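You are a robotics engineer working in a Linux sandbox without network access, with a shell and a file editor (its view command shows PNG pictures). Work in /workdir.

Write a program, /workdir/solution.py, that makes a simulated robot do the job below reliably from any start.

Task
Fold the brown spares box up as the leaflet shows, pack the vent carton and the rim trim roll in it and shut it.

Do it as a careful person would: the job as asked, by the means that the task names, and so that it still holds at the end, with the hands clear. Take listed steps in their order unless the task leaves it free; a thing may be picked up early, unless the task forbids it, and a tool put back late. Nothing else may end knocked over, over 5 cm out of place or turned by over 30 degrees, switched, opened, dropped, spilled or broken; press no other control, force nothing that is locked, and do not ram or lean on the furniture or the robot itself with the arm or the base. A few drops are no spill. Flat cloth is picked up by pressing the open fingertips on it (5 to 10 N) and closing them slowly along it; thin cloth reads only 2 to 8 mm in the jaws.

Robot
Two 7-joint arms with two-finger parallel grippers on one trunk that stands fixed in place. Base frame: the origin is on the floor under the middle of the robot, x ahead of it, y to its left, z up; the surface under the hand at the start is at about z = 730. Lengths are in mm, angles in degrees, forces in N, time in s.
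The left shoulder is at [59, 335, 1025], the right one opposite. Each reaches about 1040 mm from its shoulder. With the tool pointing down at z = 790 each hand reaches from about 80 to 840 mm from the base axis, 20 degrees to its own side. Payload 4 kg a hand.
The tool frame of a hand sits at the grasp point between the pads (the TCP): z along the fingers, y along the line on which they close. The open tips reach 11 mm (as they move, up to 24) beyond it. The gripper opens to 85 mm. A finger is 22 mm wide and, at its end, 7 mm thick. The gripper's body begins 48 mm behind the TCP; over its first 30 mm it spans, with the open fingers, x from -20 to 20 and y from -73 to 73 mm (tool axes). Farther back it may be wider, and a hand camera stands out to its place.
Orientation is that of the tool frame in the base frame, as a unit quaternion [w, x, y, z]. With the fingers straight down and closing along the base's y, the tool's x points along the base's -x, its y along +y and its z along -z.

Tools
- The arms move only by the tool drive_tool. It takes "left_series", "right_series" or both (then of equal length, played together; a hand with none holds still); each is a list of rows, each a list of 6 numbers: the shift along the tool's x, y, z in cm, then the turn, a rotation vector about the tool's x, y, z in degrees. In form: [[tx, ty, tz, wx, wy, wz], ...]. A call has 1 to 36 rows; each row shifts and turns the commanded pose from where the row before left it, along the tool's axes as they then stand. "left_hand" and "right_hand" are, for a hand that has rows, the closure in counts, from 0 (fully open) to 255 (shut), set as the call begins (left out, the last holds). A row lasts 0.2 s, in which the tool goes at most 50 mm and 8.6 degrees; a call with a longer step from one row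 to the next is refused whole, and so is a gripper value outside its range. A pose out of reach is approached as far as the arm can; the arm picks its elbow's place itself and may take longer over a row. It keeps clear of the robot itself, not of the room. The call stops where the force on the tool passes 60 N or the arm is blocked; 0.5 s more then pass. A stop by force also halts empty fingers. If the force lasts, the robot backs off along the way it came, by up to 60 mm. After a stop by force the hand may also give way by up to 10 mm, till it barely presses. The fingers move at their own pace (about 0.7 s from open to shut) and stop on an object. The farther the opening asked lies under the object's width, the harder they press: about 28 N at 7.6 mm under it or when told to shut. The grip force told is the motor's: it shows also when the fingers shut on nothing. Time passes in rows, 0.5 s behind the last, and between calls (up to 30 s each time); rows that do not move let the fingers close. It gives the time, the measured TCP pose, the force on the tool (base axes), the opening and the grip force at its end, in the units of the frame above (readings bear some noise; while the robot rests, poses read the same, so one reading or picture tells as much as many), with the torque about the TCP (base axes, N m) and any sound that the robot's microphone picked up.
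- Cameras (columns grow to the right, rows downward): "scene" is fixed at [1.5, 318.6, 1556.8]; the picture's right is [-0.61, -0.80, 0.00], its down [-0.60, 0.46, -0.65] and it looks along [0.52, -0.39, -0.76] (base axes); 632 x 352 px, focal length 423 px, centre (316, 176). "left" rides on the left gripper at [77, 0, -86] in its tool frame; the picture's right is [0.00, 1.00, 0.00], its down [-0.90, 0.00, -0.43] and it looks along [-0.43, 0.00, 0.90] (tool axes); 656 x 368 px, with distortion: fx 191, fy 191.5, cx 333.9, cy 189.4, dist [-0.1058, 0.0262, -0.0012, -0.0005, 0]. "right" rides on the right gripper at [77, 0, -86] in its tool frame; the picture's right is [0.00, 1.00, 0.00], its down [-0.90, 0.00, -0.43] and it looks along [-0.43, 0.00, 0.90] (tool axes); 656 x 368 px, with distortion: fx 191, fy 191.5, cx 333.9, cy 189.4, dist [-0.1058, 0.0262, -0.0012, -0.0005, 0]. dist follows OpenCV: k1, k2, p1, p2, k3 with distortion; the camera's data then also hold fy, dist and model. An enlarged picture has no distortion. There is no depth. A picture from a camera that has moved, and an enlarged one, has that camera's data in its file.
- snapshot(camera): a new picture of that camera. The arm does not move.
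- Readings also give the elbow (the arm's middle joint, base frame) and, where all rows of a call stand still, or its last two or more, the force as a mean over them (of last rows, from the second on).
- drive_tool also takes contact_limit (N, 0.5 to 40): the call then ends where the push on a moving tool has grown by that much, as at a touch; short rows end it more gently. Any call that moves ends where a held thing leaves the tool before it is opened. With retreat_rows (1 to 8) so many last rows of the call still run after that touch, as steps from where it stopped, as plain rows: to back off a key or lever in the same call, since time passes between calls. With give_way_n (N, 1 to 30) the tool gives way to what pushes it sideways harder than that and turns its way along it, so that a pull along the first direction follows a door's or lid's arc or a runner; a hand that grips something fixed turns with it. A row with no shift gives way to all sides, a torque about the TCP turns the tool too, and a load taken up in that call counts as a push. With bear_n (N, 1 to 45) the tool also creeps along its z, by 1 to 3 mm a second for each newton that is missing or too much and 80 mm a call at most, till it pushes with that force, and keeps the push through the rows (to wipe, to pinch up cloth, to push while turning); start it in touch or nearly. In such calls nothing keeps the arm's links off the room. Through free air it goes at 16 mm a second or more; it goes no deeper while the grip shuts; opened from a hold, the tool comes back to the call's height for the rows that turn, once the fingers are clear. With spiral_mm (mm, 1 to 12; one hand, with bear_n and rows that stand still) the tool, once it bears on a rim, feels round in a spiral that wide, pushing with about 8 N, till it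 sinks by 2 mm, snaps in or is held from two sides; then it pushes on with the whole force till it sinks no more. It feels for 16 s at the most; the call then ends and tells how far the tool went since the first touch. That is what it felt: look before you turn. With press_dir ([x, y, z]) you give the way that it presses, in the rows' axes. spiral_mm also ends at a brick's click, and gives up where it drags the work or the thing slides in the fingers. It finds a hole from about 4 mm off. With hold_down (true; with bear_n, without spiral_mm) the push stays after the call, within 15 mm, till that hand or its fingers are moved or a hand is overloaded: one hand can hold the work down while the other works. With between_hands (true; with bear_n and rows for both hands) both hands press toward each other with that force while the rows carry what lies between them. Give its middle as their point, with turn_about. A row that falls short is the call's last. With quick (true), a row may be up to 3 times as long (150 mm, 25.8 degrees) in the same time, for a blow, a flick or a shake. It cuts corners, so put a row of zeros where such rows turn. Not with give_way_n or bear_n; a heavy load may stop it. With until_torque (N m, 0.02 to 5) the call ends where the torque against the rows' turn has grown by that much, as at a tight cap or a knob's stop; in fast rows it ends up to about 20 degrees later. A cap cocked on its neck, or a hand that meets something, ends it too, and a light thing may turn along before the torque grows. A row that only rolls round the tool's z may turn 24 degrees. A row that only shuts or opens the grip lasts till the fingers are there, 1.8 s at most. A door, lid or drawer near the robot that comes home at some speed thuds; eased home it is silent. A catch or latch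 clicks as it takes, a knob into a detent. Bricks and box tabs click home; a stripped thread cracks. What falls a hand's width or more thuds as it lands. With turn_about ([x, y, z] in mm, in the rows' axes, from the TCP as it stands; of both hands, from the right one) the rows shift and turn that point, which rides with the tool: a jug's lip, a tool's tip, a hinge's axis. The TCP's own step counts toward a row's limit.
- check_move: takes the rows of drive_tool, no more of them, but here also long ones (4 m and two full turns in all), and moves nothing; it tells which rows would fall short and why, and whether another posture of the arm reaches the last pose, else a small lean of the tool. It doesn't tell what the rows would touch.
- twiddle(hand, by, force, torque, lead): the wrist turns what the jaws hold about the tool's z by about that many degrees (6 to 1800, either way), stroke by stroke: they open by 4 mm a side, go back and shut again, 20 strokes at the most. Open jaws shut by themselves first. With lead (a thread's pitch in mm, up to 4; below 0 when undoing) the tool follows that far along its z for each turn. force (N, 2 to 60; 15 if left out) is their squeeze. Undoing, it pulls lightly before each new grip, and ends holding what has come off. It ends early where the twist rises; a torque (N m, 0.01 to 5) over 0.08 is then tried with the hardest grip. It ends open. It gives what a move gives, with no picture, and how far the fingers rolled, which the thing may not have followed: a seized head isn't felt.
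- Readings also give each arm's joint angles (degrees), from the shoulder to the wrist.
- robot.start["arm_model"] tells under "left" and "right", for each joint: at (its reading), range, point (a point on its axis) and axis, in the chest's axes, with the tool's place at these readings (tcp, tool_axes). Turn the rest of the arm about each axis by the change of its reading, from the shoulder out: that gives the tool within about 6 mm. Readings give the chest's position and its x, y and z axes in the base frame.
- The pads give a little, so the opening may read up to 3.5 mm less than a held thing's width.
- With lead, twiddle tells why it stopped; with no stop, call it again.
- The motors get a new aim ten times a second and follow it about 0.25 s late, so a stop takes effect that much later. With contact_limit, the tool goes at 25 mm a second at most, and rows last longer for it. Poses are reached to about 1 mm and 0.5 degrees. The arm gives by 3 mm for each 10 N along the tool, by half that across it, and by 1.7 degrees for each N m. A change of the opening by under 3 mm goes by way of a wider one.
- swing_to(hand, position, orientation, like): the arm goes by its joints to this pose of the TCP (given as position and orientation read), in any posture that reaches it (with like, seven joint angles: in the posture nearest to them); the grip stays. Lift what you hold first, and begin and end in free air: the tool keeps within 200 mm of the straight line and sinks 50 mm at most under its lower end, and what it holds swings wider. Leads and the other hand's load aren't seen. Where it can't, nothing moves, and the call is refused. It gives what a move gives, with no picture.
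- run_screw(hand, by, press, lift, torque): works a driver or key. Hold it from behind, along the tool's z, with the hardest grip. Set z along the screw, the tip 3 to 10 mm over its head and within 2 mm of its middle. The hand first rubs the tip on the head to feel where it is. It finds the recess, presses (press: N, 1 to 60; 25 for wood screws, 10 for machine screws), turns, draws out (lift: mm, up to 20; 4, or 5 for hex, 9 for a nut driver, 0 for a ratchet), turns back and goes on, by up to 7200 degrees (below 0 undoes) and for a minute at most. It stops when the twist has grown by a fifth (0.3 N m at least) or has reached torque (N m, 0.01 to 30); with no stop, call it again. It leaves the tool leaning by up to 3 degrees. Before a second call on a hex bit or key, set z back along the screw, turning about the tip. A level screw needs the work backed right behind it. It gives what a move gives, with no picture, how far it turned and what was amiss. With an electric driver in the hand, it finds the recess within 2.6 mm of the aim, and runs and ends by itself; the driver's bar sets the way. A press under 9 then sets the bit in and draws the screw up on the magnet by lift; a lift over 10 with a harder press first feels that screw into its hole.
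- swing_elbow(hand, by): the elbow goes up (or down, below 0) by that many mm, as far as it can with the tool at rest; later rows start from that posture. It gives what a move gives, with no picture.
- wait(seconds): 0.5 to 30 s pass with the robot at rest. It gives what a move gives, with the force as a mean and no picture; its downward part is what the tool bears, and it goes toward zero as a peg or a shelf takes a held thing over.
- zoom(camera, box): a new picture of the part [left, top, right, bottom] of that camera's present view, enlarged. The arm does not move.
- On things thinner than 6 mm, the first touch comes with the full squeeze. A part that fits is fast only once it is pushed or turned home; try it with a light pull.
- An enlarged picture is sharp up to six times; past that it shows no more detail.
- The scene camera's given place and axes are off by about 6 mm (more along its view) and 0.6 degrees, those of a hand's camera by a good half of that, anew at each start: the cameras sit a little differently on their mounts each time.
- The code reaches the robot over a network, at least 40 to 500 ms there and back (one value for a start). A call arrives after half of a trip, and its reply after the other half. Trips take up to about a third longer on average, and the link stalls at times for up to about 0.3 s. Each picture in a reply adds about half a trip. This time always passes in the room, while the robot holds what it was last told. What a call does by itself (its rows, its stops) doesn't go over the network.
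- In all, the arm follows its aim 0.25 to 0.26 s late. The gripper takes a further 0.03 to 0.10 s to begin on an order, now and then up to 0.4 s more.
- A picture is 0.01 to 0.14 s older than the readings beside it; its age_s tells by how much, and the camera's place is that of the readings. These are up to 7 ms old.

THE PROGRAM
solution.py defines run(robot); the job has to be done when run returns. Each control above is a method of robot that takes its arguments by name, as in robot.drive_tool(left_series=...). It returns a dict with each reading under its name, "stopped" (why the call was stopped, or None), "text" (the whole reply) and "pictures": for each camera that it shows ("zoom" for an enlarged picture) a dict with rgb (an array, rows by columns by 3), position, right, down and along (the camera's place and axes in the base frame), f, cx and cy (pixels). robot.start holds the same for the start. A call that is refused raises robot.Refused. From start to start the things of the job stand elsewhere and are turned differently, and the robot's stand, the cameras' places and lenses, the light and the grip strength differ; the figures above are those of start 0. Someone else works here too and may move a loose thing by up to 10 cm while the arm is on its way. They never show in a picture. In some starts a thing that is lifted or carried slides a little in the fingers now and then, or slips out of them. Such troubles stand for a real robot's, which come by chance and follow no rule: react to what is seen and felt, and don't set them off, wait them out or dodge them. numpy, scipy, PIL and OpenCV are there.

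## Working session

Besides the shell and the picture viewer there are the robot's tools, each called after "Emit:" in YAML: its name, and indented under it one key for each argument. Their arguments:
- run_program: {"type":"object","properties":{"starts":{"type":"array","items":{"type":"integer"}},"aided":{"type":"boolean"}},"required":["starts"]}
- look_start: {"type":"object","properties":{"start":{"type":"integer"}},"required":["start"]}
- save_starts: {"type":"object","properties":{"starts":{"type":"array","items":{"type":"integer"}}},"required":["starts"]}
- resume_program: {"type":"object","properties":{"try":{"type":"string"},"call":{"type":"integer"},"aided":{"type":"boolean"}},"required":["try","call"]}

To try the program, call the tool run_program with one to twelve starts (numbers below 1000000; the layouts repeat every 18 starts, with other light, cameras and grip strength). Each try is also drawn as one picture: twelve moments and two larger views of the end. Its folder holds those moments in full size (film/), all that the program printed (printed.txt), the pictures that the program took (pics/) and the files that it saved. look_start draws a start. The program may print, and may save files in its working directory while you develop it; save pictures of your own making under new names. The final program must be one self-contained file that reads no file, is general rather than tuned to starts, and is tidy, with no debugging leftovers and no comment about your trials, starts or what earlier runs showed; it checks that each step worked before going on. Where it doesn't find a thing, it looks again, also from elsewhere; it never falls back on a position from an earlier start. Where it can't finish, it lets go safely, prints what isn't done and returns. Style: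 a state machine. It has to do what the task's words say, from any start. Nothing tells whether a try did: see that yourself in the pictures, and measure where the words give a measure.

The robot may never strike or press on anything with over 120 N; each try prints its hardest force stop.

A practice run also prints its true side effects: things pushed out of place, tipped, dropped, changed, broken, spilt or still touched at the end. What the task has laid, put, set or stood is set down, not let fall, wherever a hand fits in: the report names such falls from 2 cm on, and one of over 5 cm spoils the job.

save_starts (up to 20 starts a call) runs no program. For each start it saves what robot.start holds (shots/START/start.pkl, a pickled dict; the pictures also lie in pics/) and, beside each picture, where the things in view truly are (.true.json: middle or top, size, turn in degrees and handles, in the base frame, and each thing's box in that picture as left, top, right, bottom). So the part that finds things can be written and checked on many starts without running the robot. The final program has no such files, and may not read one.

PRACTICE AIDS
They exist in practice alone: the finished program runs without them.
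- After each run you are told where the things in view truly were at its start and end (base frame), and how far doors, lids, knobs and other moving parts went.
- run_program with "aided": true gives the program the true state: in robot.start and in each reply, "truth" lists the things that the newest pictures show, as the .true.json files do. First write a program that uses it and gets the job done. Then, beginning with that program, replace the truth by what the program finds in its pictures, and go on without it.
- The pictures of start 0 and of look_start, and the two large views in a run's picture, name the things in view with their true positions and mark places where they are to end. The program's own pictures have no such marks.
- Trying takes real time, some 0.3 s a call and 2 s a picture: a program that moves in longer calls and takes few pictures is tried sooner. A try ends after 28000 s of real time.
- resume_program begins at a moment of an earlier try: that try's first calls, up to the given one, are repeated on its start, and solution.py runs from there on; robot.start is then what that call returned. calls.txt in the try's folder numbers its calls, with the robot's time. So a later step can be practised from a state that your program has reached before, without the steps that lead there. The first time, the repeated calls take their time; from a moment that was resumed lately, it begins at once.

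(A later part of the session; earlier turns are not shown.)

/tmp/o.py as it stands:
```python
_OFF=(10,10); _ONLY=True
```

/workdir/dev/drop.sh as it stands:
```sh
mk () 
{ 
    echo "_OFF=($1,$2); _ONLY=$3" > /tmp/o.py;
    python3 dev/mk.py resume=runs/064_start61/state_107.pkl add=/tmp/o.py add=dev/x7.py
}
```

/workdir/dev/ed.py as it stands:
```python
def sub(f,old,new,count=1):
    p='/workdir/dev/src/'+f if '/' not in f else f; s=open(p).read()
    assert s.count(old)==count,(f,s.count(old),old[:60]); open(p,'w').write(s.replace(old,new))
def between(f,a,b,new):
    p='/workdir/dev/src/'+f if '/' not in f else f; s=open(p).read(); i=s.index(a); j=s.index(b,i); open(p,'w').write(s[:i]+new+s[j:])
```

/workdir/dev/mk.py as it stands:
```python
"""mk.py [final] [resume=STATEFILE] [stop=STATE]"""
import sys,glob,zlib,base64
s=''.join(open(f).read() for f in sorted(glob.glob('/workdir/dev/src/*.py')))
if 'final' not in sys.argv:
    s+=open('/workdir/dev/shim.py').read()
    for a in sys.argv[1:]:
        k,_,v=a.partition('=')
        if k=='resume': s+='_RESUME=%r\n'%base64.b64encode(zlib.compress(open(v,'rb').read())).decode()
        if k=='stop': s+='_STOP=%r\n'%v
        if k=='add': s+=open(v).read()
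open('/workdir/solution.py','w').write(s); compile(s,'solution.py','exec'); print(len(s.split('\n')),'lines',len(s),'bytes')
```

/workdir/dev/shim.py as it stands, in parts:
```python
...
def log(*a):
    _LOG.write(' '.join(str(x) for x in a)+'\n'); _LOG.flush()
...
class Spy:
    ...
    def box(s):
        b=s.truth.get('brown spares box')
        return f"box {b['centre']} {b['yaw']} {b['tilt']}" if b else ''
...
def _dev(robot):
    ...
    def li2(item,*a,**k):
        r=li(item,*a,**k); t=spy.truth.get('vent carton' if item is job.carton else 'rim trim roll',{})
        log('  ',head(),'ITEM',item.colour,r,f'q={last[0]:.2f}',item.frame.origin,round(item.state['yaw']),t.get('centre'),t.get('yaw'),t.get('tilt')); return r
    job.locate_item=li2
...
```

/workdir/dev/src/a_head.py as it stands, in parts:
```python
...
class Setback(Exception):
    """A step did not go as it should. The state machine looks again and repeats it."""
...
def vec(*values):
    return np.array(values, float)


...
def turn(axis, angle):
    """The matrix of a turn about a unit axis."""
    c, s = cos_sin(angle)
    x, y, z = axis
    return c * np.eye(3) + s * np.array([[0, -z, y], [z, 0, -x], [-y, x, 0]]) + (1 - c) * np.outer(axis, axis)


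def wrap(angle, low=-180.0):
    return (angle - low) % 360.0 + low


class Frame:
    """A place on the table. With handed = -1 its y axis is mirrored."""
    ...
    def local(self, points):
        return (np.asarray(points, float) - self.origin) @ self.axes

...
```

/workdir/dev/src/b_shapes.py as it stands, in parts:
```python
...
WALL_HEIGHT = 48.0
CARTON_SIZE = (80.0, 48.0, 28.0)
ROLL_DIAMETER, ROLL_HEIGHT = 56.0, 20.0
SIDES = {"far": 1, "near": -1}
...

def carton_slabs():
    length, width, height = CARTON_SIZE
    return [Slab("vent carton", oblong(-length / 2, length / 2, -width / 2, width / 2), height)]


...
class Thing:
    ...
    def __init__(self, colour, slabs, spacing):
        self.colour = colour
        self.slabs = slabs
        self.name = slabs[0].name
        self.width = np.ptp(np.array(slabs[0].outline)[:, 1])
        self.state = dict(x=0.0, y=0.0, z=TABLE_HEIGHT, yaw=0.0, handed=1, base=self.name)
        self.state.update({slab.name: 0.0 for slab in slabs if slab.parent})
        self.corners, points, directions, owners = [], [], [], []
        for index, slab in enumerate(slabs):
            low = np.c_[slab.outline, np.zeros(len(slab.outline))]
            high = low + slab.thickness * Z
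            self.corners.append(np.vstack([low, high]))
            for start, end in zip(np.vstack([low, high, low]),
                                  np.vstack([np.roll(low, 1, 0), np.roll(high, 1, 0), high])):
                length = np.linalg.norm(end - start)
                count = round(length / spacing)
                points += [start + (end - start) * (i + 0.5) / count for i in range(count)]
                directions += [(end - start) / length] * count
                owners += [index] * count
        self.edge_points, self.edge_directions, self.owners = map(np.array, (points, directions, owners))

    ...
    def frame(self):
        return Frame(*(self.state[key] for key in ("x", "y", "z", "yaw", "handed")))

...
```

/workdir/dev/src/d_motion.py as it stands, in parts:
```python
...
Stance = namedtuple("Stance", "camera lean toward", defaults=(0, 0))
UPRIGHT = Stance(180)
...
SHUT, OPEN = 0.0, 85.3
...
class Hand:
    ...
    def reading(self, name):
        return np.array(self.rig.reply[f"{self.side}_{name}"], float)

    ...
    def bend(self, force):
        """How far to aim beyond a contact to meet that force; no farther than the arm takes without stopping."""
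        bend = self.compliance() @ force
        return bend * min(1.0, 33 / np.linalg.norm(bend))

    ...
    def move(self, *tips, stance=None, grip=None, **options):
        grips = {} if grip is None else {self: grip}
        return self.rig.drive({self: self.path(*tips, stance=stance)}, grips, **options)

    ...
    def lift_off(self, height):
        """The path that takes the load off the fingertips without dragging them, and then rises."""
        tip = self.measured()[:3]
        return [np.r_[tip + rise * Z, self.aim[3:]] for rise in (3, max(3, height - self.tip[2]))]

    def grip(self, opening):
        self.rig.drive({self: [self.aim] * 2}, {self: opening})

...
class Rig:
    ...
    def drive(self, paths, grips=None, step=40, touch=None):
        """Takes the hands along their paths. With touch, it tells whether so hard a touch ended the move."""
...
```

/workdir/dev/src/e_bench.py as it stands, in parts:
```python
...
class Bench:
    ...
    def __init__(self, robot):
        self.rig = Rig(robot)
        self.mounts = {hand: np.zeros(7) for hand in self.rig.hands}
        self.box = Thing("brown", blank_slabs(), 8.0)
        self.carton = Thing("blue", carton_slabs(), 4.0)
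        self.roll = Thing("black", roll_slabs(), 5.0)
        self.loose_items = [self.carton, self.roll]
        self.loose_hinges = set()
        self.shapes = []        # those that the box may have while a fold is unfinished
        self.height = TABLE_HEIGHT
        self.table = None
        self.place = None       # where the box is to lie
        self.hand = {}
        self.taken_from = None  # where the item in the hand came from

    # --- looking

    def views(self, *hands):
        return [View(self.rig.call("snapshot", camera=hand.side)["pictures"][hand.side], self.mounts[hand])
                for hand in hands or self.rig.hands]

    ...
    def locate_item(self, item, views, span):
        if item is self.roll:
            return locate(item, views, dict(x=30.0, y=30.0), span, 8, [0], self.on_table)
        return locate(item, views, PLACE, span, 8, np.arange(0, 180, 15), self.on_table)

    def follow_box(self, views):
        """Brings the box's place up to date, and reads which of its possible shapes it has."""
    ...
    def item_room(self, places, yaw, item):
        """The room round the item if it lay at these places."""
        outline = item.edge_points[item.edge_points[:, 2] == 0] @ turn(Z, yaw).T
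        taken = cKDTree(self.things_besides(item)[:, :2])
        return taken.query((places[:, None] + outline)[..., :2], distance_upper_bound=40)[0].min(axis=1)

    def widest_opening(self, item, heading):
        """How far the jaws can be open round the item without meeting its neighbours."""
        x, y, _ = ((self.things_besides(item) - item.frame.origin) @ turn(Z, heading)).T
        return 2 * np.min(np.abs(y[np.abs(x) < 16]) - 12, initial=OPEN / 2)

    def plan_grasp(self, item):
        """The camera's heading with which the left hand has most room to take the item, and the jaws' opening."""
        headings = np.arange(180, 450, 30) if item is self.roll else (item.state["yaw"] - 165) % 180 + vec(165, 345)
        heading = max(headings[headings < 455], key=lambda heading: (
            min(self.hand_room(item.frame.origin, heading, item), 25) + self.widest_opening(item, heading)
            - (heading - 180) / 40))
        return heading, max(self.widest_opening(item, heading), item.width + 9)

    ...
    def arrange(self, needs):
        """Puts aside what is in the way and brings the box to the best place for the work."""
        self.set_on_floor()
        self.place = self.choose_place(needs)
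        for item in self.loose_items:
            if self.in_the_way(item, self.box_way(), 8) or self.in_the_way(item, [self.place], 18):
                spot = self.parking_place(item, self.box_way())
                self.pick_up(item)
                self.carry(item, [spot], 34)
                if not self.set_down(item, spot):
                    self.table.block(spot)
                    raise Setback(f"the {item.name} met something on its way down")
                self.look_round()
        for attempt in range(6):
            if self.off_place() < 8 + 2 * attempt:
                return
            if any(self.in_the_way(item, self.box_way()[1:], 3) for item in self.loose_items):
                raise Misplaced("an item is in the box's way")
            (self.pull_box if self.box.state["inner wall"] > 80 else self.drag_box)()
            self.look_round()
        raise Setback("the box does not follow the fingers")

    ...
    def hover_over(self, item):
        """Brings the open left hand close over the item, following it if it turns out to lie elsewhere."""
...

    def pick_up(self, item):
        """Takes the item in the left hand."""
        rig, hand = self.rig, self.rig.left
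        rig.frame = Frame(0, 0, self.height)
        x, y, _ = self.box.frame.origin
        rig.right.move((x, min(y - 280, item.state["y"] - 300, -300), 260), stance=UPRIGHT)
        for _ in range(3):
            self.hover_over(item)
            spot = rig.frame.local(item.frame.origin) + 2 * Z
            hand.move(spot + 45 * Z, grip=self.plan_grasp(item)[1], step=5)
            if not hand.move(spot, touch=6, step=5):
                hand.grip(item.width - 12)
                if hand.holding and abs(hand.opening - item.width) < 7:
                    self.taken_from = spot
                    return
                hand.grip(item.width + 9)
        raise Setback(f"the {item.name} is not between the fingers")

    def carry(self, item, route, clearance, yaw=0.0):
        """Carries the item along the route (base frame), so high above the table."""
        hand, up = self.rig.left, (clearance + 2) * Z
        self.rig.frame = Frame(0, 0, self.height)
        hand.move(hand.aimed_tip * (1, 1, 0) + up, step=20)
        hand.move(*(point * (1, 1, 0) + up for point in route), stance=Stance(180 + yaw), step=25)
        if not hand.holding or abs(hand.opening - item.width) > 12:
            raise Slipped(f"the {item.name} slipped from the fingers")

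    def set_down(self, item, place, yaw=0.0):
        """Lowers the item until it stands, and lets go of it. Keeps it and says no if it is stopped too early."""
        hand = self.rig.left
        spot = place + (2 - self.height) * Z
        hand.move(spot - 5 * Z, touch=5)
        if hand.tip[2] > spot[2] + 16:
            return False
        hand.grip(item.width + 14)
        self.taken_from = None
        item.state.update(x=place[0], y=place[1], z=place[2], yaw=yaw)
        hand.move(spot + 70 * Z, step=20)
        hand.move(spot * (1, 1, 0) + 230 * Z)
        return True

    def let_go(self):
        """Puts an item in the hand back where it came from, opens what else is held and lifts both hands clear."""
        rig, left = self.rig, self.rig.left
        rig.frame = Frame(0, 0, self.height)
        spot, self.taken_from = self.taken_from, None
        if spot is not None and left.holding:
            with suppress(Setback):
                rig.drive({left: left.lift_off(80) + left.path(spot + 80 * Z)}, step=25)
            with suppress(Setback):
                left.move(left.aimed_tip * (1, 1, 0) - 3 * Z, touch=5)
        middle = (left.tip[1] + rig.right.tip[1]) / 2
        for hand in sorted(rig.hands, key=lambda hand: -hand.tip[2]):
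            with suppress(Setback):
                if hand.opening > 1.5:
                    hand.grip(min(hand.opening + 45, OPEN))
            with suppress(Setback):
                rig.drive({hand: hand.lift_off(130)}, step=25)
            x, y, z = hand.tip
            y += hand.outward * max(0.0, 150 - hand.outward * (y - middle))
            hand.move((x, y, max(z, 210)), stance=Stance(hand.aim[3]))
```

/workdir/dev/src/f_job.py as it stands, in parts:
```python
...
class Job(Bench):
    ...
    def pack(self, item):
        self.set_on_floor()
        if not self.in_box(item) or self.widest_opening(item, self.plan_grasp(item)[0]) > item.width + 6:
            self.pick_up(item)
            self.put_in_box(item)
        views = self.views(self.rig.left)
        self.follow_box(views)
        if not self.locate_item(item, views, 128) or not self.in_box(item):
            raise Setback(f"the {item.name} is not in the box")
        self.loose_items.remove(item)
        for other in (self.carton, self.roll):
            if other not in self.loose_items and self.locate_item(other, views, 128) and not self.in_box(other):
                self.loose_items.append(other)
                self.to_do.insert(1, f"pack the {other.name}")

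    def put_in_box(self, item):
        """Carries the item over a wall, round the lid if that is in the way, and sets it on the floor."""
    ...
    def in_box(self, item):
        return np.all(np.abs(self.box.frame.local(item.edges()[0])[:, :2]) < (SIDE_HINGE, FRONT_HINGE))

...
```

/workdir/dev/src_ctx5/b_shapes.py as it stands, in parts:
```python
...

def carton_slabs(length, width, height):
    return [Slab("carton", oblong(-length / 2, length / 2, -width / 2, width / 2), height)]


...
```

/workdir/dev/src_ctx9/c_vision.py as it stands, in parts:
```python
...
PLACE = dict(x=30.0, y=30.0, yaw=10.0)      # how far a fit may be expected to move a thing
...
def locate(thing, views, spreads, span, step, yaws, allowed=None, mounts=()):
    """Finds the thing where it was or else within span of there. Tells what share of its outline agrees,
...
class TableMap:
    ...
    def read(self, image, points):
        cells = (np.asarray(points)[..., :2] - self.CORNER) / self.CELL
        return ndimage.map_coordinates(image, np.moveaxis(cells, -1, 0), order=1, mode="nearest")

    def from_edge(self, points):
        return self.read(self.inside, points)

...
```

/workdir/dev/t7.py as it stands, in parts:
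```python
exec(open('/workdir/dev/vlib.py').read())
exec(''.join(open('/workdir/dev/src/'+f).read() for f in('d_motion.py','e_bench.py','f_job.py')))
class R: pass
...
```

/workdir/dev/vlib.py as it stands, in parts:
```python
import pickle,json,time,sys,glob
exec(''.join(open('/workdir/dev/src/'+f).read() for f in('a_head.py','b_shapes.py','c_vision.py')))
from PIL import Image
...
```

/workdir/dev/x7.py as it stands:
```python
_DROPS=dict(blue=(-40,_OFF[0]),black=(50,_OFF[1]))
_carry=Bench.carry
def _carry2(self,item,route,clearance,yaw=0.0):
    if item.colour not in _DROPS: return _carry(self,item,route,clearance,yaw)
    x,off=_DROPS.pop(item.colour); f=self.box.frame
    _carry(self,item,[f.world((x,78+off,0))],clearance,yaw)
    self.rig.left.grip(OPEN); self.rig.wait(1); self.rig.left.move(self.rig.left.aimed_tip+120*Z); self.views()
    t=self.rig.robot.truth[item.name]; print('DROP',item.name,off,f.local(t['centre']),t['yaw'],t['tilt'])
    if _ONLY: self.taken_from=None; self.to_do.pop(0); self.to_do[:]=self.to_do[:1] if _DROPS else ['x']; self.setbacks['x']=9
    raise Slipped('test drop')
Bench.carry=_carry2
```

Emit:
resume_program:
  try: "064_start61"
  call: 289
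  aided: true

```text
start 61: the program ran to its end; ended at 592 s after 65 calls; force stops 0; side effects: vent carton was let fall 3 cm into its place; rim trim roll was let fall 4 cm into its place; picture: runs/068_start61/film.png
truly, at the start (base frame, mm): brown spares box middle [531.0, -73.0, 731.0], turned -168.0 degrees; vent carton middle [512.0, 183.0, 744.0], turned 72.0 degrees; brown spares box inside top [531.0, -75.0, 733.0], turned -168.0 degrees; rim trim roll middle [609.0, 172.0, 740.0], turned -107.0 degrees; brown spares box inner wall middle [500.0, 79.0, 731.0], turned to 0.0 degrees (shut 90.0, open 0.0); brown spares box back wall middle [552.0, -175.0, 731.0], turned to -0.0 degrees (shut 90.0, open 0.0); brown spares box wall top middle [505.0, 54.0, 731.0], turned to -0.0 degrees (shut 90.0, open 0.0); brown spares box right back ear middle [436.0, -199.0, 731.0], turned to 0.0 degrees (shut 90.0, open 0.0); brown spares box lid middle [572.0, -272.0, 731.0], turned to 0.0 degrees (shut 90.0, open 0.0); brown spares box right lid wing middle [466.0, -297.0, 731.0], turned to 0.0 degrees (shut 90.0, open 0.0); brown spares box front wall middle [510.0, 29.0, 731.0], turned to -0.0 degrees (shut 90.0, open 0.0); brown spares box right side middle [414.0, -97.0, 731.0], turned to 0.0 degrees (shut 90.0, open 0.0); brown spares box left front ear middle [626.0, 55.0, 731.0], turned to -0.0 degrees (shut 90.0, open 0.0); brown spares box left back ear middle [669.0, -151.0, 731.0], turned to 0.0 degrees (shut 90.0, open 0.0); brown spares box right front ear middle [393.0, 7.0, 731.0], turned to -0.0 degrees (shut 90.0, open 0.0); brown spares box left lid wing middle [680.0, -253.0, 731.0], turned to 0.0 degrees (shut 90.0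, open 0.0)
truly, at the end (base frame, mm): brown spares box middle [473.0, -91.0, 731.0], turned -178.0 degrees; vent carton middle [431.0, -40.0, 757.0], turned 2.0 degrees; brown spares box inside top [473.0, -93.0, 733.0], turned -178.0 degrees; rim trim roll middle [522.0, -77.0, 743.0], turned 107.0 degrees; brown spares box lid flap middle [480.0, -331.0, 869.0], turned to 53.1 degrees (shut 90.0, open 0.0); brown spares box wall top middle [470.0, -13.0, 776.0], turned to 94.3 degrees (shut 90.0, open 0.0); brown spares box inner wall middle [471.0, -17.0, 754.0], turned to 84.8 degrees (shut 90.0, open 0.0); brown spares box front wall middle [470.0, -10.0, 754.0], turned to 89.4 degrees (shut 90.0, open 0.0); brown spares box left side middle [569.0, -89.0, 754.0], turned to 89.7 degrees (shut 90.0, open 0.0); brown spares box lid middle [478.0, -270.0, 805.0], turned to 0.0 degrees (shut 90.0, open 0.0); brown spares box right lid wing middle [388.0, -265.0, 820.0], turned to 98.0 degrees (shut 90.0, open 0.0); brown spares box right front ear middle [402.0, -15.0, 754.0], turned to 89.6 degrees (shut 90.0, open 0.0); brown spares box left lid wing middle [567.0, -260.0, 820.0], turned to 98.5 degrees (shut 90.0, open 0.0); brown spares box left back ear middle [546.0, -169.0, 754.0], turned to 85.5 degrees (shut 90.0, open 0.0); brown spares box right side middle [376.0, -94.0, 754.0], turned to 89.7 degrees (shut 90.0, open 0.0); brown spares box back wall middle [476.0, -191.0, 745.0], turned to 36.9 degrees (shut 90.0, open 0.0)
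truly, parts that move: brown spares box inner wall turns from 90 (shut) to 0 (open) degrees: 0 at the start, 0 to 84.8 on the way, 84.8 at the end; brown spares box back wall turns from 90 (shut) to 0 (open) degrees: -0 at the start, -0.1 to 88.8 on the way, 36.9 at the end; brown spares box wall top turns from 90 (shut) to 0 (open) degrees: -0 at the start, -0 to 94.6 on the way, 94.3 at the end; brown spares box right back ear turns from 90 (shut) to 0 (open) degrees: 0 at the start, 0 to 89.5 on the way, 85.7 at the end; brown spares box lid turns from 90 (shut) to 0 (open) degrees: 0 at the start, -0.7 to 10.4 on the way, 0 at the end; brown spares box right lid wing turns from 90 (shut) to 0 (open) degrees: 0 at the start, 0 to 171.4 on the way, 98 at the end; brown spares box front wall turns from 90 (shut) to 0 (open) degrees: -0 at the start, -0 to 89.4 on the way, 89.4 at the end; brown spares box right side turns from 90 (shut) to 0 (open) degrees: 0 at the start, 0 to 89.8 on the way, 89.7 at the end
DROP vent carton -10 [-40.2  53.2  27.2] 2.0 90
pack the vent carton: test drop
DROP rim trim roll -10 [49.5 13.4 13.2] 107.0 180
pack the rim trim roll: test drop
Not done: x
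```

```bash
cd /workdir; . dev/drop.sh; mk 10 10 True
```

```text
1806 lines 456538 bytes
```

Emit:
resume_program:
  try: "064_start61"
  call: 289
  aided: true

```text
start 61: the program ran to its end; ended at 599 s after 65 calls; force stops 0; side effects: trim roll was dropped, not set down; vent carton was let fall 4 cm into its place; rim trim roll was let fall 5 cm into its place; picture: runs/069_start61/film.png
truly, at the start (base frame, mm): brown spares box middle [531.0, -73.0, 731.0], turned -168.0 degrees; vent carton middle [512.0, 183.0, 744.0], turned 72.0 degrees; brown spares box inside top [531.0, -75.0, 733.0], turned -168.0 degrees; rim trim roll middle [609.0, 172.0, 740.0], turned -107.0 degrees; brown spares box inner wall middle [500.0, 79.0, 731.0], turned to 0.0 degrees (shut 90.0, open 0.0); brown spares box back wall middle [552.0, -175.0, 731.0], turned to -0.0 degrees (shut 90.0, open 0.0); brown spares box wall top middle [505.0, 54.0, 731.0], turned to -0.0 degrees (shut 90.0, open 0.0); brown spares box right back ear middle [436.0, -199.0, 731.0], turned to 0.0 degrees (shut 90.0, open 0.0); brown spares box lid middle [572.0, -272.0, 731.0], turned to 0.0 degrees (shut 90.0, open 0.0); brown spares box right lid wing middle [466.0, -297.0, 731.0], turned to 0.0 degrees (shut 90.0, open 0.0); brown spares box front wall middle [510.0, 29.0, 731.0], turned to -0.0 degrees (shut 90.0, open 0.0); brown spares box right side middle [414.0, -97.0, 731.0], turned to 0.0 degrees (shut 90.0, open 0.0); brown spares box left front ear middle [626.0, 55.0, 731.0], turned to -0.0 degrees (shut 90.0, open 0.0); brown spares box left back ear middle [669.0, -151.0, 731.0], turned to 0.0 degrees (shut 90.0, open 0.0); brown spares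 box right front ear middle [393.0, 7.0, 731.0], turned to -0.0 degrees (shut 90.0, open 0.0); brown spares box left lid wing middle [680.0, -253.0, 731.0], turned to 0.0 degrees (shut 90.0, open 0.0)
truly, at the end (base frame, mm): brown spares box middle [473.0, -92.0, 731.0], turned -178.0 degrees; vent carton middle [430.0, 6.0, 754.0], turned 2.0 degrees; brown spares box inside top [473.0, -93.0, 733.0], turned -178.0 degrees; rim trim roll middle [518.0, 50.0, 740.0], turned 108.0 degrees; brown spares box lid flap middle [480.0, -332.0, 869.0], turned to 53.1 degrees (shut 90.0, open 0.0); brown spares box wall top middle [470.0, -13.0, 776.0], turned to 94.3 degrees (shut 90.0, open 0.0); brown spares box front wall middle [470.0, -10.0, 754.0], turned to 89.4 degrees (shut 90.0, open 0.0); brown spares box inner wall middle [471.0, -17.0, 754.0], turned to 84.8 degrees (shut 90.0, open 0.0); brown spares box left side middle [569.0, -89.0, 754.0], turned to 89.7 degrees (shut 90.0, open 0.0); brown spares box lid middle [478.0, -270.0, 805.0], turned to -0.2 degrees (shut 90.0, open 0.0); brown spares box right lid wing middle [388.0, -265.0, 820.0], turned to 98.0 degrees (shut 90.0, open 0.0); brown spares box right front ear middle [402.0, -15.0, 754.0], turned to 89.6 degrees (shut 90.0, open 0.0); brown spares box left lid wing middle [567.0, -260.0, 820.0], turned to 98.5 degrees (shut 90.0, open 0.0); brown spares box left back ear middle [546.0, -170.0, 754.0], turned to 85.5 degrees (shut 90.0, open 0.0); brown spares box right side middle [376.0, -94.0, 754.0], turned to 89.7 degrees (shut 90.0, open 0.0); brown spares box back wall middle [476.0, -191.0, 745.0], turned to 37.0 degrees (shut 90.0, open 0.0)
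truly, parts that move: brown spares box inner wall turns from 90 (shut) to 0 (open) degrees: 0 at the start, 0 to 84.8 on the way, 84.8 at the end; brown spares box back wall turns from 90 (shut) to 0 (open) degrees: -0 at the start, -0 to 37 on the way, 37 at the end; brown spares box wall top turns from 90 (shut) to 0 (open) degrees: -0 at the start, -0 to 94.3 on the way, 94.3 at the end; brown spares box right back ear turns from 90 (shut) to 0 (open) degrees: 0 at the start, 0 to 85.7 on the way, 85.7 at the end; brown spares box lid turns from 90 (shut) to 0 (open) degrees: 0 at the start, -0.2 to 0 on the way, -0.2 at the end; brown spares box right lid wing turns from 90 (shut) to 0 (open) degrees: 0 at the start, 0 to 98 on the way, 98 at the end; brown spares box front wall turns from 90 (shut) to 0 (open) degrees: -0 at the start, -0 to 89.4 on the way, 89.4 at the end; brown spares box right side turns from 90 (shut) to 0 (open) degrees: 0 at the start, 0 to 89.7 on the way, 89.7 at the end
DROP vent carton 10 [-39.9  99.6  24.2] 2.0 90
pack the vent carton: test drop
DROP rim trim roll 10 [ 49.5 140.7  10.2] 108.0 180
pack the rim trim roll: test drop
Not done: x
```

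```bash
cd /workdir
python3 - <<'E'
exec(open('/workdir/dev/ed.py').read())
sub('b_shapes.py','''CARTON_SIZE = (80.0, 48.0, 28.0)
''','''CARTON_FLAT, CARTON_ON_SIDE = (80.0, 48.0, 28.0), (80.0, 28.0, 48.0)
''')
sub('b_shapes.py','''def carton_slabs():
    length, width, height = CARTON_SIZE
''','''def carton_slabs(length, width, height):
''')
sub('b_shapes.py','''        self.colour = colour
        self.slabs = slabs
        self.name = slabs[0].name
        self.width = np.ptp(np.array(slabs[0].outline)[:, 1])
''','''        self.name = slabs[0].name
        self.colour = colour
        self.spacing = spacing
''')
sub('b_shapes.py','''        self.corners, points, directions, owners = [], [], [], []
''','''        self.take_shape(slabs)

    def take_shape(self, slabs):
        self.slabs = slabs
        self.width, self.height = np.ptp(np.array(slabs[0].outline)[:, 1]), slabs[0].thickness
        self.corners, points, directions, owners = [], [], [], []
''')
sub('b_shapes.py','count = round(length / spacing)','count = round(length / self.spacing)')
sub('e_bench.py','carton_slabs(), 4.0)','carton_slabs(*CARTON_FLAT), 4.0)')
sub('e_bench.py','''        self.taken_from = None  # where the item in the hand came from
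''','''        self.taken_from = None  # where the item in the hand came from
        self.slipped = False    # whether an item has fallen from it
''')
sub('e_bench.py','''        return locate(item, views, PLACE, span, 8, np.arange(0, 180, 15), self.on_table)
''','''        before, slabs, readings = item.state, item.slabs, []
        for size, doubt in ((CARTON_FLAT, 1.0), (CARTON_ON_SIDE, 0.9))[:1 + self.slipped]:
            item.take_shape(carton_slabs(*size))
            item.state = dict(before)
            agreement = locate(item, views, PLACE, span, 8, np.arange(0, 180, 15), self.on_table)
            readings.append((doubt * agreement, item.slabs, item.state))
        agreement, slabs, item.state = max([(0.0, slabs, before), *readings], key=lambda reading: reading[0])
        item.take_shape(slabs)
        return agreement
''')
between('e_bench.py','    def pick_up(self','    def carry(self','''    def pick_up(self, item):
        """Takes the item in the left hand."""
        rig, hand = self.rig, self.rig.left
        rig.frame = Frame(0, 0, self.height)
        x, y, _ = self.box.frame.origin
        rig.right.move((x, min(y - 280, item.state["y"] - 300, -300), 260), stance=UPRIGHT)
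        for attempt in range(4):
            self.hover_over(item)
            heading, opening = self.plan_grasp(item)
            if item.height > item.width or opening < item.width + (20 if attempt else 4):
                self.draw_clear(item)
                continue
            spot = rig.frame.local(item.frame.origin) + 2 * Z
            hand.move(spot + 45 * Z, grip=max(opening, item.width + 9), step=5)
            if not hand.move(spot, touch=6, step=5):
                hand.grip(item.width - 12)
                if hand.holding and abs(hand.opening - item.width) < 7:
                    self.taken_from = spot
                    return
                hand.grip(item.width + 9)
        raise Setback(f"the {item.name} is not between the fingers")

    def draw_clear(self, item):
        """Draws the item away from its neighbours with the fingertips on its top.
        A carton that stands on its side is taken by its edge, so that it tips flat."""
        rig, hand, here = self.rig, self.rig.left, item.frame.origin

        def room(heading):
            places = here + np.outer((15, 25, 35), turn(Z, heading) @ X)
            return min(*self.item_room(places, item.state["yaw"], item), *self.table.from_edge(places) - 30)

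        heading = max(range(0, 360, 30) if item is self.roll else item.state["yaw"] + vec(90, 270), key=room)
        ahead = turn(Z, heading) @ X
        top = here + (item.height - self.height) * Z
        if item is self.roll or item.height > item.width:
            top += (item.width / 2 - 4) * ahead
        hand.move(top * (1, 1, 0) + 80 * Z, stance=Stance(wrap(heading + 90, 165) % 180 + 180), grip=SHUT)
        hand.move(top + 12 * Z)
        if not hand.move(top - 6 * Z, touch=3, step=5):
            raise Setback(f"the {item.name} is not under the finger")
        press = hand.tip + hand.bend(1.5 * ahead - 3 * Z)
        hand.move(press, press + 35 * ahead, step=4)
        rig.drive({hand: hand.lift_off(220)})
        item.state.update(x=here[0] + 35 * ahead[0], y=here[1] + 35 * ahead[1])
        self.follow_box(self.views(hand))
        rig.frame = Frame(0, 0, self.height)

''')
sub('e_bench.py','''        return heading, max(self.widest_opening(item, heading), item.width + 9)''','''        return heading, self.widest_opening(item, heading)''')
sub('e_bench.py','''            heading, opening = self.plan_grasp(item)
            if item.height''','''            _, opening = self.plan_grasp(item)
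            if item.height''')
sub('e_bench.py','''        spot, self.taken_from = self.taken_from, None
        if spot is not None and left.holding:
''','''        spot, self.taken_from = self.taken_from, None
        self.slipped |= spot is not None
        if spot is not None and left.holding:
''')
sub('e_bench.py','Stance(wrap(heading + 90, 165) % 180 + 180)','Stance((heading - 75) % 180 + 165)')
sub('f_job.py','''        if not self.in_box(item) or self.widest_opening(item, self.plan_grasp(item)[0]) > item.width + 6:
            self.pick_up(item)
            self.put_in_box(item)
''','''        self.pick_up(item)
        self.put_in_box(item)
''')
sub('/workdir/dev/shim.py',"item.colour,r,f'q={last[0]:.2f}',","item.colour,f'{r:.2f} h{item.height:.0f}',")
E
. dev/drop.sh; mk -10 -34 False
```

```text
1847 lines 458755 bytes
```

Emit:
resume_program:
  try: "064_start61"
  call: 289
  aided: true

```text
start 61: the program ran to its end; ended at 885 s after 262 calls; force stops 0; side effects: none; picture: runs/070_start61/film.png
truly, at the start (base frame, mm): brown spares box middle [531.0, -73.0, 731.0], turned -168.0 degrees; vent carton middle [512.0, 183.0, 744.0], turned 72.0 degrees; brown spares box inside top [531.0, -75.0, 733.0], turned -168.0 degrees; rim trim roll middle [609.0, 172.0, 740.0], turned -107.0 degrees; brown spares box inner wall middle [500.0, 79.0, 731.0], turned to 0.0 degrees (shut 90.0, open 0.0); brown spares box back wall middle [552.0, -175.0, 731.0], turned to -0.0 degrees (shut 90.0, open 0.0); brown spares box wall top middle [505.0, 54.0, 731.0], turned to -0.0 degrees (shut 90.0, open 0.0); brown spares box right back ear middle [436.0, -199.0, 731.0], turned to 0.0 degrees (shut 90.0, open 0.0); brown spares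 box lid middle [572.0, -272.0, 731.0], turned to 0.0 degrees (shut 90.0, open 0.0); brown spares box right lid wing middle [466.0, -297.0, 731.0], turned to 0.0 degrees (shut 90.0, open 0.0); brown spares box front wall middle [510.0, 29.0, 731.0], turned to -0.0 degrees (shut 90.0, open 0.0); brown spares box right side middle [414.0, -97.0, 731.0], turned to 0.0 degrees (shut 90.0, open 0.0); brown spares box left front ear middle [626.0, 55.0, 731.0], turned to -0.0 degrees (shut 90.0, open 0.0); brown spares box left back ear middle [669.0, -151.0, 731.0], turned to 0.0 degrees (shut 90.0, open 0.0); brown spares box right front ear middle [393.0, 7.0, 731.0], turned to -0.0 degrees (shut 90.0, open 0.0); brown spares box left lid wing middle [680.0, -253.0, 731.0], turned to 0.0 degrees (shut 90.0, open 0.0)
truly, at the end (base frame, mm): brown spares box inside top [472.0, -95.0, 733.0], turned -179.0 degrees; brown spares box wall top middle [470.0, -15.0, 776.0], turned to 94.2 degrees (shut 90.0, open 0.0); brown spares box front wall middle [470.0, -12.0, 754.0], turned to 89.4 degrees (shut 90.0, open 0.0); brown spares box lid flap middle [471.0, -23.0, 756.0], turned to 86.0 degrees (shut 90.0, open 0.0); brown spares box inner wall middle [471.0, -19.0, 754.0], turned to 84.8 degrees (shut 90.0, open 0.0); brown spares box back wall middle [474.0, -176.0, 754.0], turned to 87.3 degrees (shut 90.0, open 0.0); brown spares box lid middle [473.0, -101.0, 775.0], turned to 93.6 degrees (shut 90.0, open 0.0); brown spares box left side middle [569.0, -91.0, 754.0], turned to 89.8 degrees (shut 90.0, open 0.0); brown spares box right lid wing middle [382.0, -100.0, 758.0], turned to 95.8 degrees (shut 90.0, open 0.0); brown spares box right side middle [376.0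, -96.0, 754.0], turned to 89.8 degrees (shut 90.0, open 0.0); spares box leaflet middle [808.0, -180.0, 863.0], turned -84.0 degrees
truly, parts that move: brown spares box inner wall turns from 90 (shut) to 0 (open) degrees: 0 at the start, 0 to 84.9 on the way, 84.8 at the end; brown spares box back wall turns from 90 (shut) to 0 (open) degrees: -0 at the start, -0 to 90.6 on the way, 87.3 at the end; brown spares box wall top turns from 90 (shut) to 0 (open) degrees: -0 at the start, -0 to 94.3 on the way, 94.2 at the end; brown spares box right back ear turns from 90 (shut) to 0 (open) degrees: 0 at the start, 0 to 90.1 on the way, 89.4 at the end; brown spares box lid turns from 90 (shut) to 0 (open) degrees: 0 at the start, -0.8 to 93.6 on the way, 93.6 at the end; brown spares box right lid wing turns from 90 (shut) to 0 (open) degrees: 0 at the start, 0 to 98 on the way, 95.8 at the end; brown spares box front wall turns from 90 (shut) to 0 (open) degrees: -0 at the start, -0 to 90.2 on the way, 89.4 at the end; brown spares box right side turns from 90 (shut) to 0 (open) degrees: 0 at the start, 0 to 89.8 on the way, 89.8 at the end
DROP vent carton -10 [-40.4  14.4  17.2] 1.0 180
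pack the vent carton: test drop
DROP rim trim roll -34 [48.5 42.7 13.2] -103.0 0
pack the rim trim roll: test drop
pack the rim trim roll: the rim trim roll is not between the fingers
pack the rim trim roll: the rim trim roll is not between the fingers
The box is packed and shut.
```

```bash
cd /workdir; cat > dev/dl.sh <<'E'
d=$(ls -d /workdir/runs/$1* | tail -1)
awk '/test drop/{f=1} /shut the lid \|/{f=0} f' $d/log.txt | grep -e ITEM -e draw_clear -e pick_up -e '!!' -e Error -e "${2:-XXX}" | sed -E 's/ +/ /g; s/\[ /[/g; s/ e\[[^]]*\]//g; s/ t=[0-9/]+//; s/ (NS|FS|NFE|FFE|NBE|FBE|FW|WT|IW|NW|FWg|FL|BW|LID|fs|ns|ffe|fbe|nfe|nbe|fw|wt|iw|nw|f|l|bw)=-?[0-9]+\??//g; s/\.0,/,/g' | cut -c1-130 | head -${N:-45}
E
bash dev/dl.sh 070
```

```text
!! SETBACK [35] Slipped test drop
 [45] ITEM blue 0.00 h28 [510.3 184.6 729.8] 72 [432, -79, 747.0] 1.0 180
 [45] ITEM black 0.60 h20 [605.3 170.4 729.8] 0 [609, 172, 740.0] -107.0 0
 [46] pick_up r [472.3 -371.1 259.9] F[0.1 -0.7 0.5] w0.0
 [48] ITEM black 0.93 h20 [608.5 173.3 729.8] 0 [609, 172, 740.0] -107.0 0
 [50] ITEM black 0.94 h20 [608.3 173.3 729.8] 0 [609, 172, 740.0] -107.0 0
 [51] pick_up l [608.6 174.3 46. ] F[-0.6 0. 0.5] w85.0
 [52] pick_up l [609.5 173.6 1.1] F[0. -0.6 -0.3] w85.0
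 [53] pick_up l [609.1 173.3 1.9] F[0.7 -1.7 2.6] w55.6
!! SETBACK [60] Slipped test drop
 [70] ITEM blue 0.00 h28 [510.3 184.6 729.8] 72 [432, -79, 747.0] 1.0 180
 [70] ITEM black 0.00 h20 [608.3 173.3 729.8] 0 [520, -48, 743.0] -103.0 0
 [71] pick_up r [471.6 -371.7 262.6] F[0.8 -0.3 -0.7] w0.0
 [73] ITEM blue 0.00 h28 [510.3 184.6 729.8] 72 [432, -79, 747.0] 1.0 180
 [75] ITEM blue 0.79 h48 [429.5 -77.4 729.8] -178 [432, -79, 747.0] 1.0 180
 [77] ITEM blue 1.00 h28 [432. -78.8 729.8] -178 [432, -79, 747.0] 1.0 180
 [79] ITEM blue 1.00 h28 [433.6 -78.6 729.8] -178 [432, -79, 747.0] 1.0 180
 [80] pick_up l [432.5 -77.6 46.8] F[1.2 0. -0.3] w85.4
 [81] pick_up l [434.3 -78.9 2.2] F[-0.7 -0.3 -0.2] w85.4
 [82] pick_up l [434.1 -78.9 2.4] F[0.2 -0.9 1.4] w47.2
 [91] ITEM blue 1.00 h28 [437.6 -93.7 732.8] 2 [438, -94, 747.0] 1.0 180
 [91] ITEM blue 1.00 h28 [437.6 -93.7 732.8] 2 [438, -94, 747.0] 1.0 180
 [96] ITEM black 0.00 h20 [608.3 173.3 729.8] 0 [520, -48, 743.0] -103.0 0
 [97] pick_up r [472. -373.2 260.9] F[0.4 0. 0.4] w0.0
 [99] ITEM black 0.00 h20 [608.3 173.3 729.8] 0 [520, -48, 743.0] -103.0 0
 [101] ITEM black 0.00 h20 [608.3 173.3 729.8] 0 [520, -48, 743.0] -103.0 0
 [103] ITEM black 0.00 h20 [608.3 173.3 729.8] 0 [520, -48, 743.0] -103.0 0
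 [105] ITEM black 0.00 h20 [608.3 173.3 729.8] 0 [520, -48, 743.0] -103.0 0
 [107] ITEM black 0.85 h20 [519.1 -46.6 729.8] 0 [520, -48, 743.0] -103.0 0
 [109] ITEM black 0.89 h20 [521. -46.4 729.8] 0 [520, -48, 743.0] -103.0 0
 [111] ITEM black 0.87 h20 [518.9 -46.1 729.8] 0 [520, -48, 743.0] -103.0 0
 [112] pick_up l [519.9 -45.7 47.7] F[0.6 -0.6 -0.3] w72.5
 [113] pick_up l [520.4 -45.7 32. ] F[0.4 0.5 0.9] w72.5
 [116] ITEM black 0.93 h20 [520.6 -46.5 729.8] 0 [520, -48, 743.0] -103.0 0
 [118] ITEM black 0.83 h20 [518.8 -45.8 729.8] 0 [520, -48, 743.0] -103.0 0
 [119] draw_clear l [517.6 -70.8 78.8] F[0.2 0.6 0.1] w0.2
 [120] draw_clear l [517.5 -70.6 30.9] F[0.1 -0.4 0. ] w0.2
 [121] draw_clear l [517.6 -70.2 23. ] F[-0.1 0.3 0.7] w0.2
 [122] draw_clear l [516.8 -106.9 21.2] F[0. 0.4 0.3] w0.2
 [123] draw_clear l [517.2 -107.1 221.1] F[0.6 0.4 -0.7] w0.2
 [126] ITEM black 0.97 h20 [520.9 -45.8 729.8] 0 [520, -47, 743.0] -103.0 0
 [128] ITEM black 0.76 h20 [520.1 -46.3 729.8] 0 [520, -47, 743.0] -103.0 0
 [130] ITEM black 0.88 h20 [519.3 -45.2 729.8] 0 [520, -47, 743.0] -103.0 0
 [131] draw_clear l [519.4 -69.6 79. ] F[-0.1 -1.1 0.7] w0.0
 [132] draw_clear l [518.1 -68.8 31.5] F[-0.6 -0.1 -0.2] w0.0
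```

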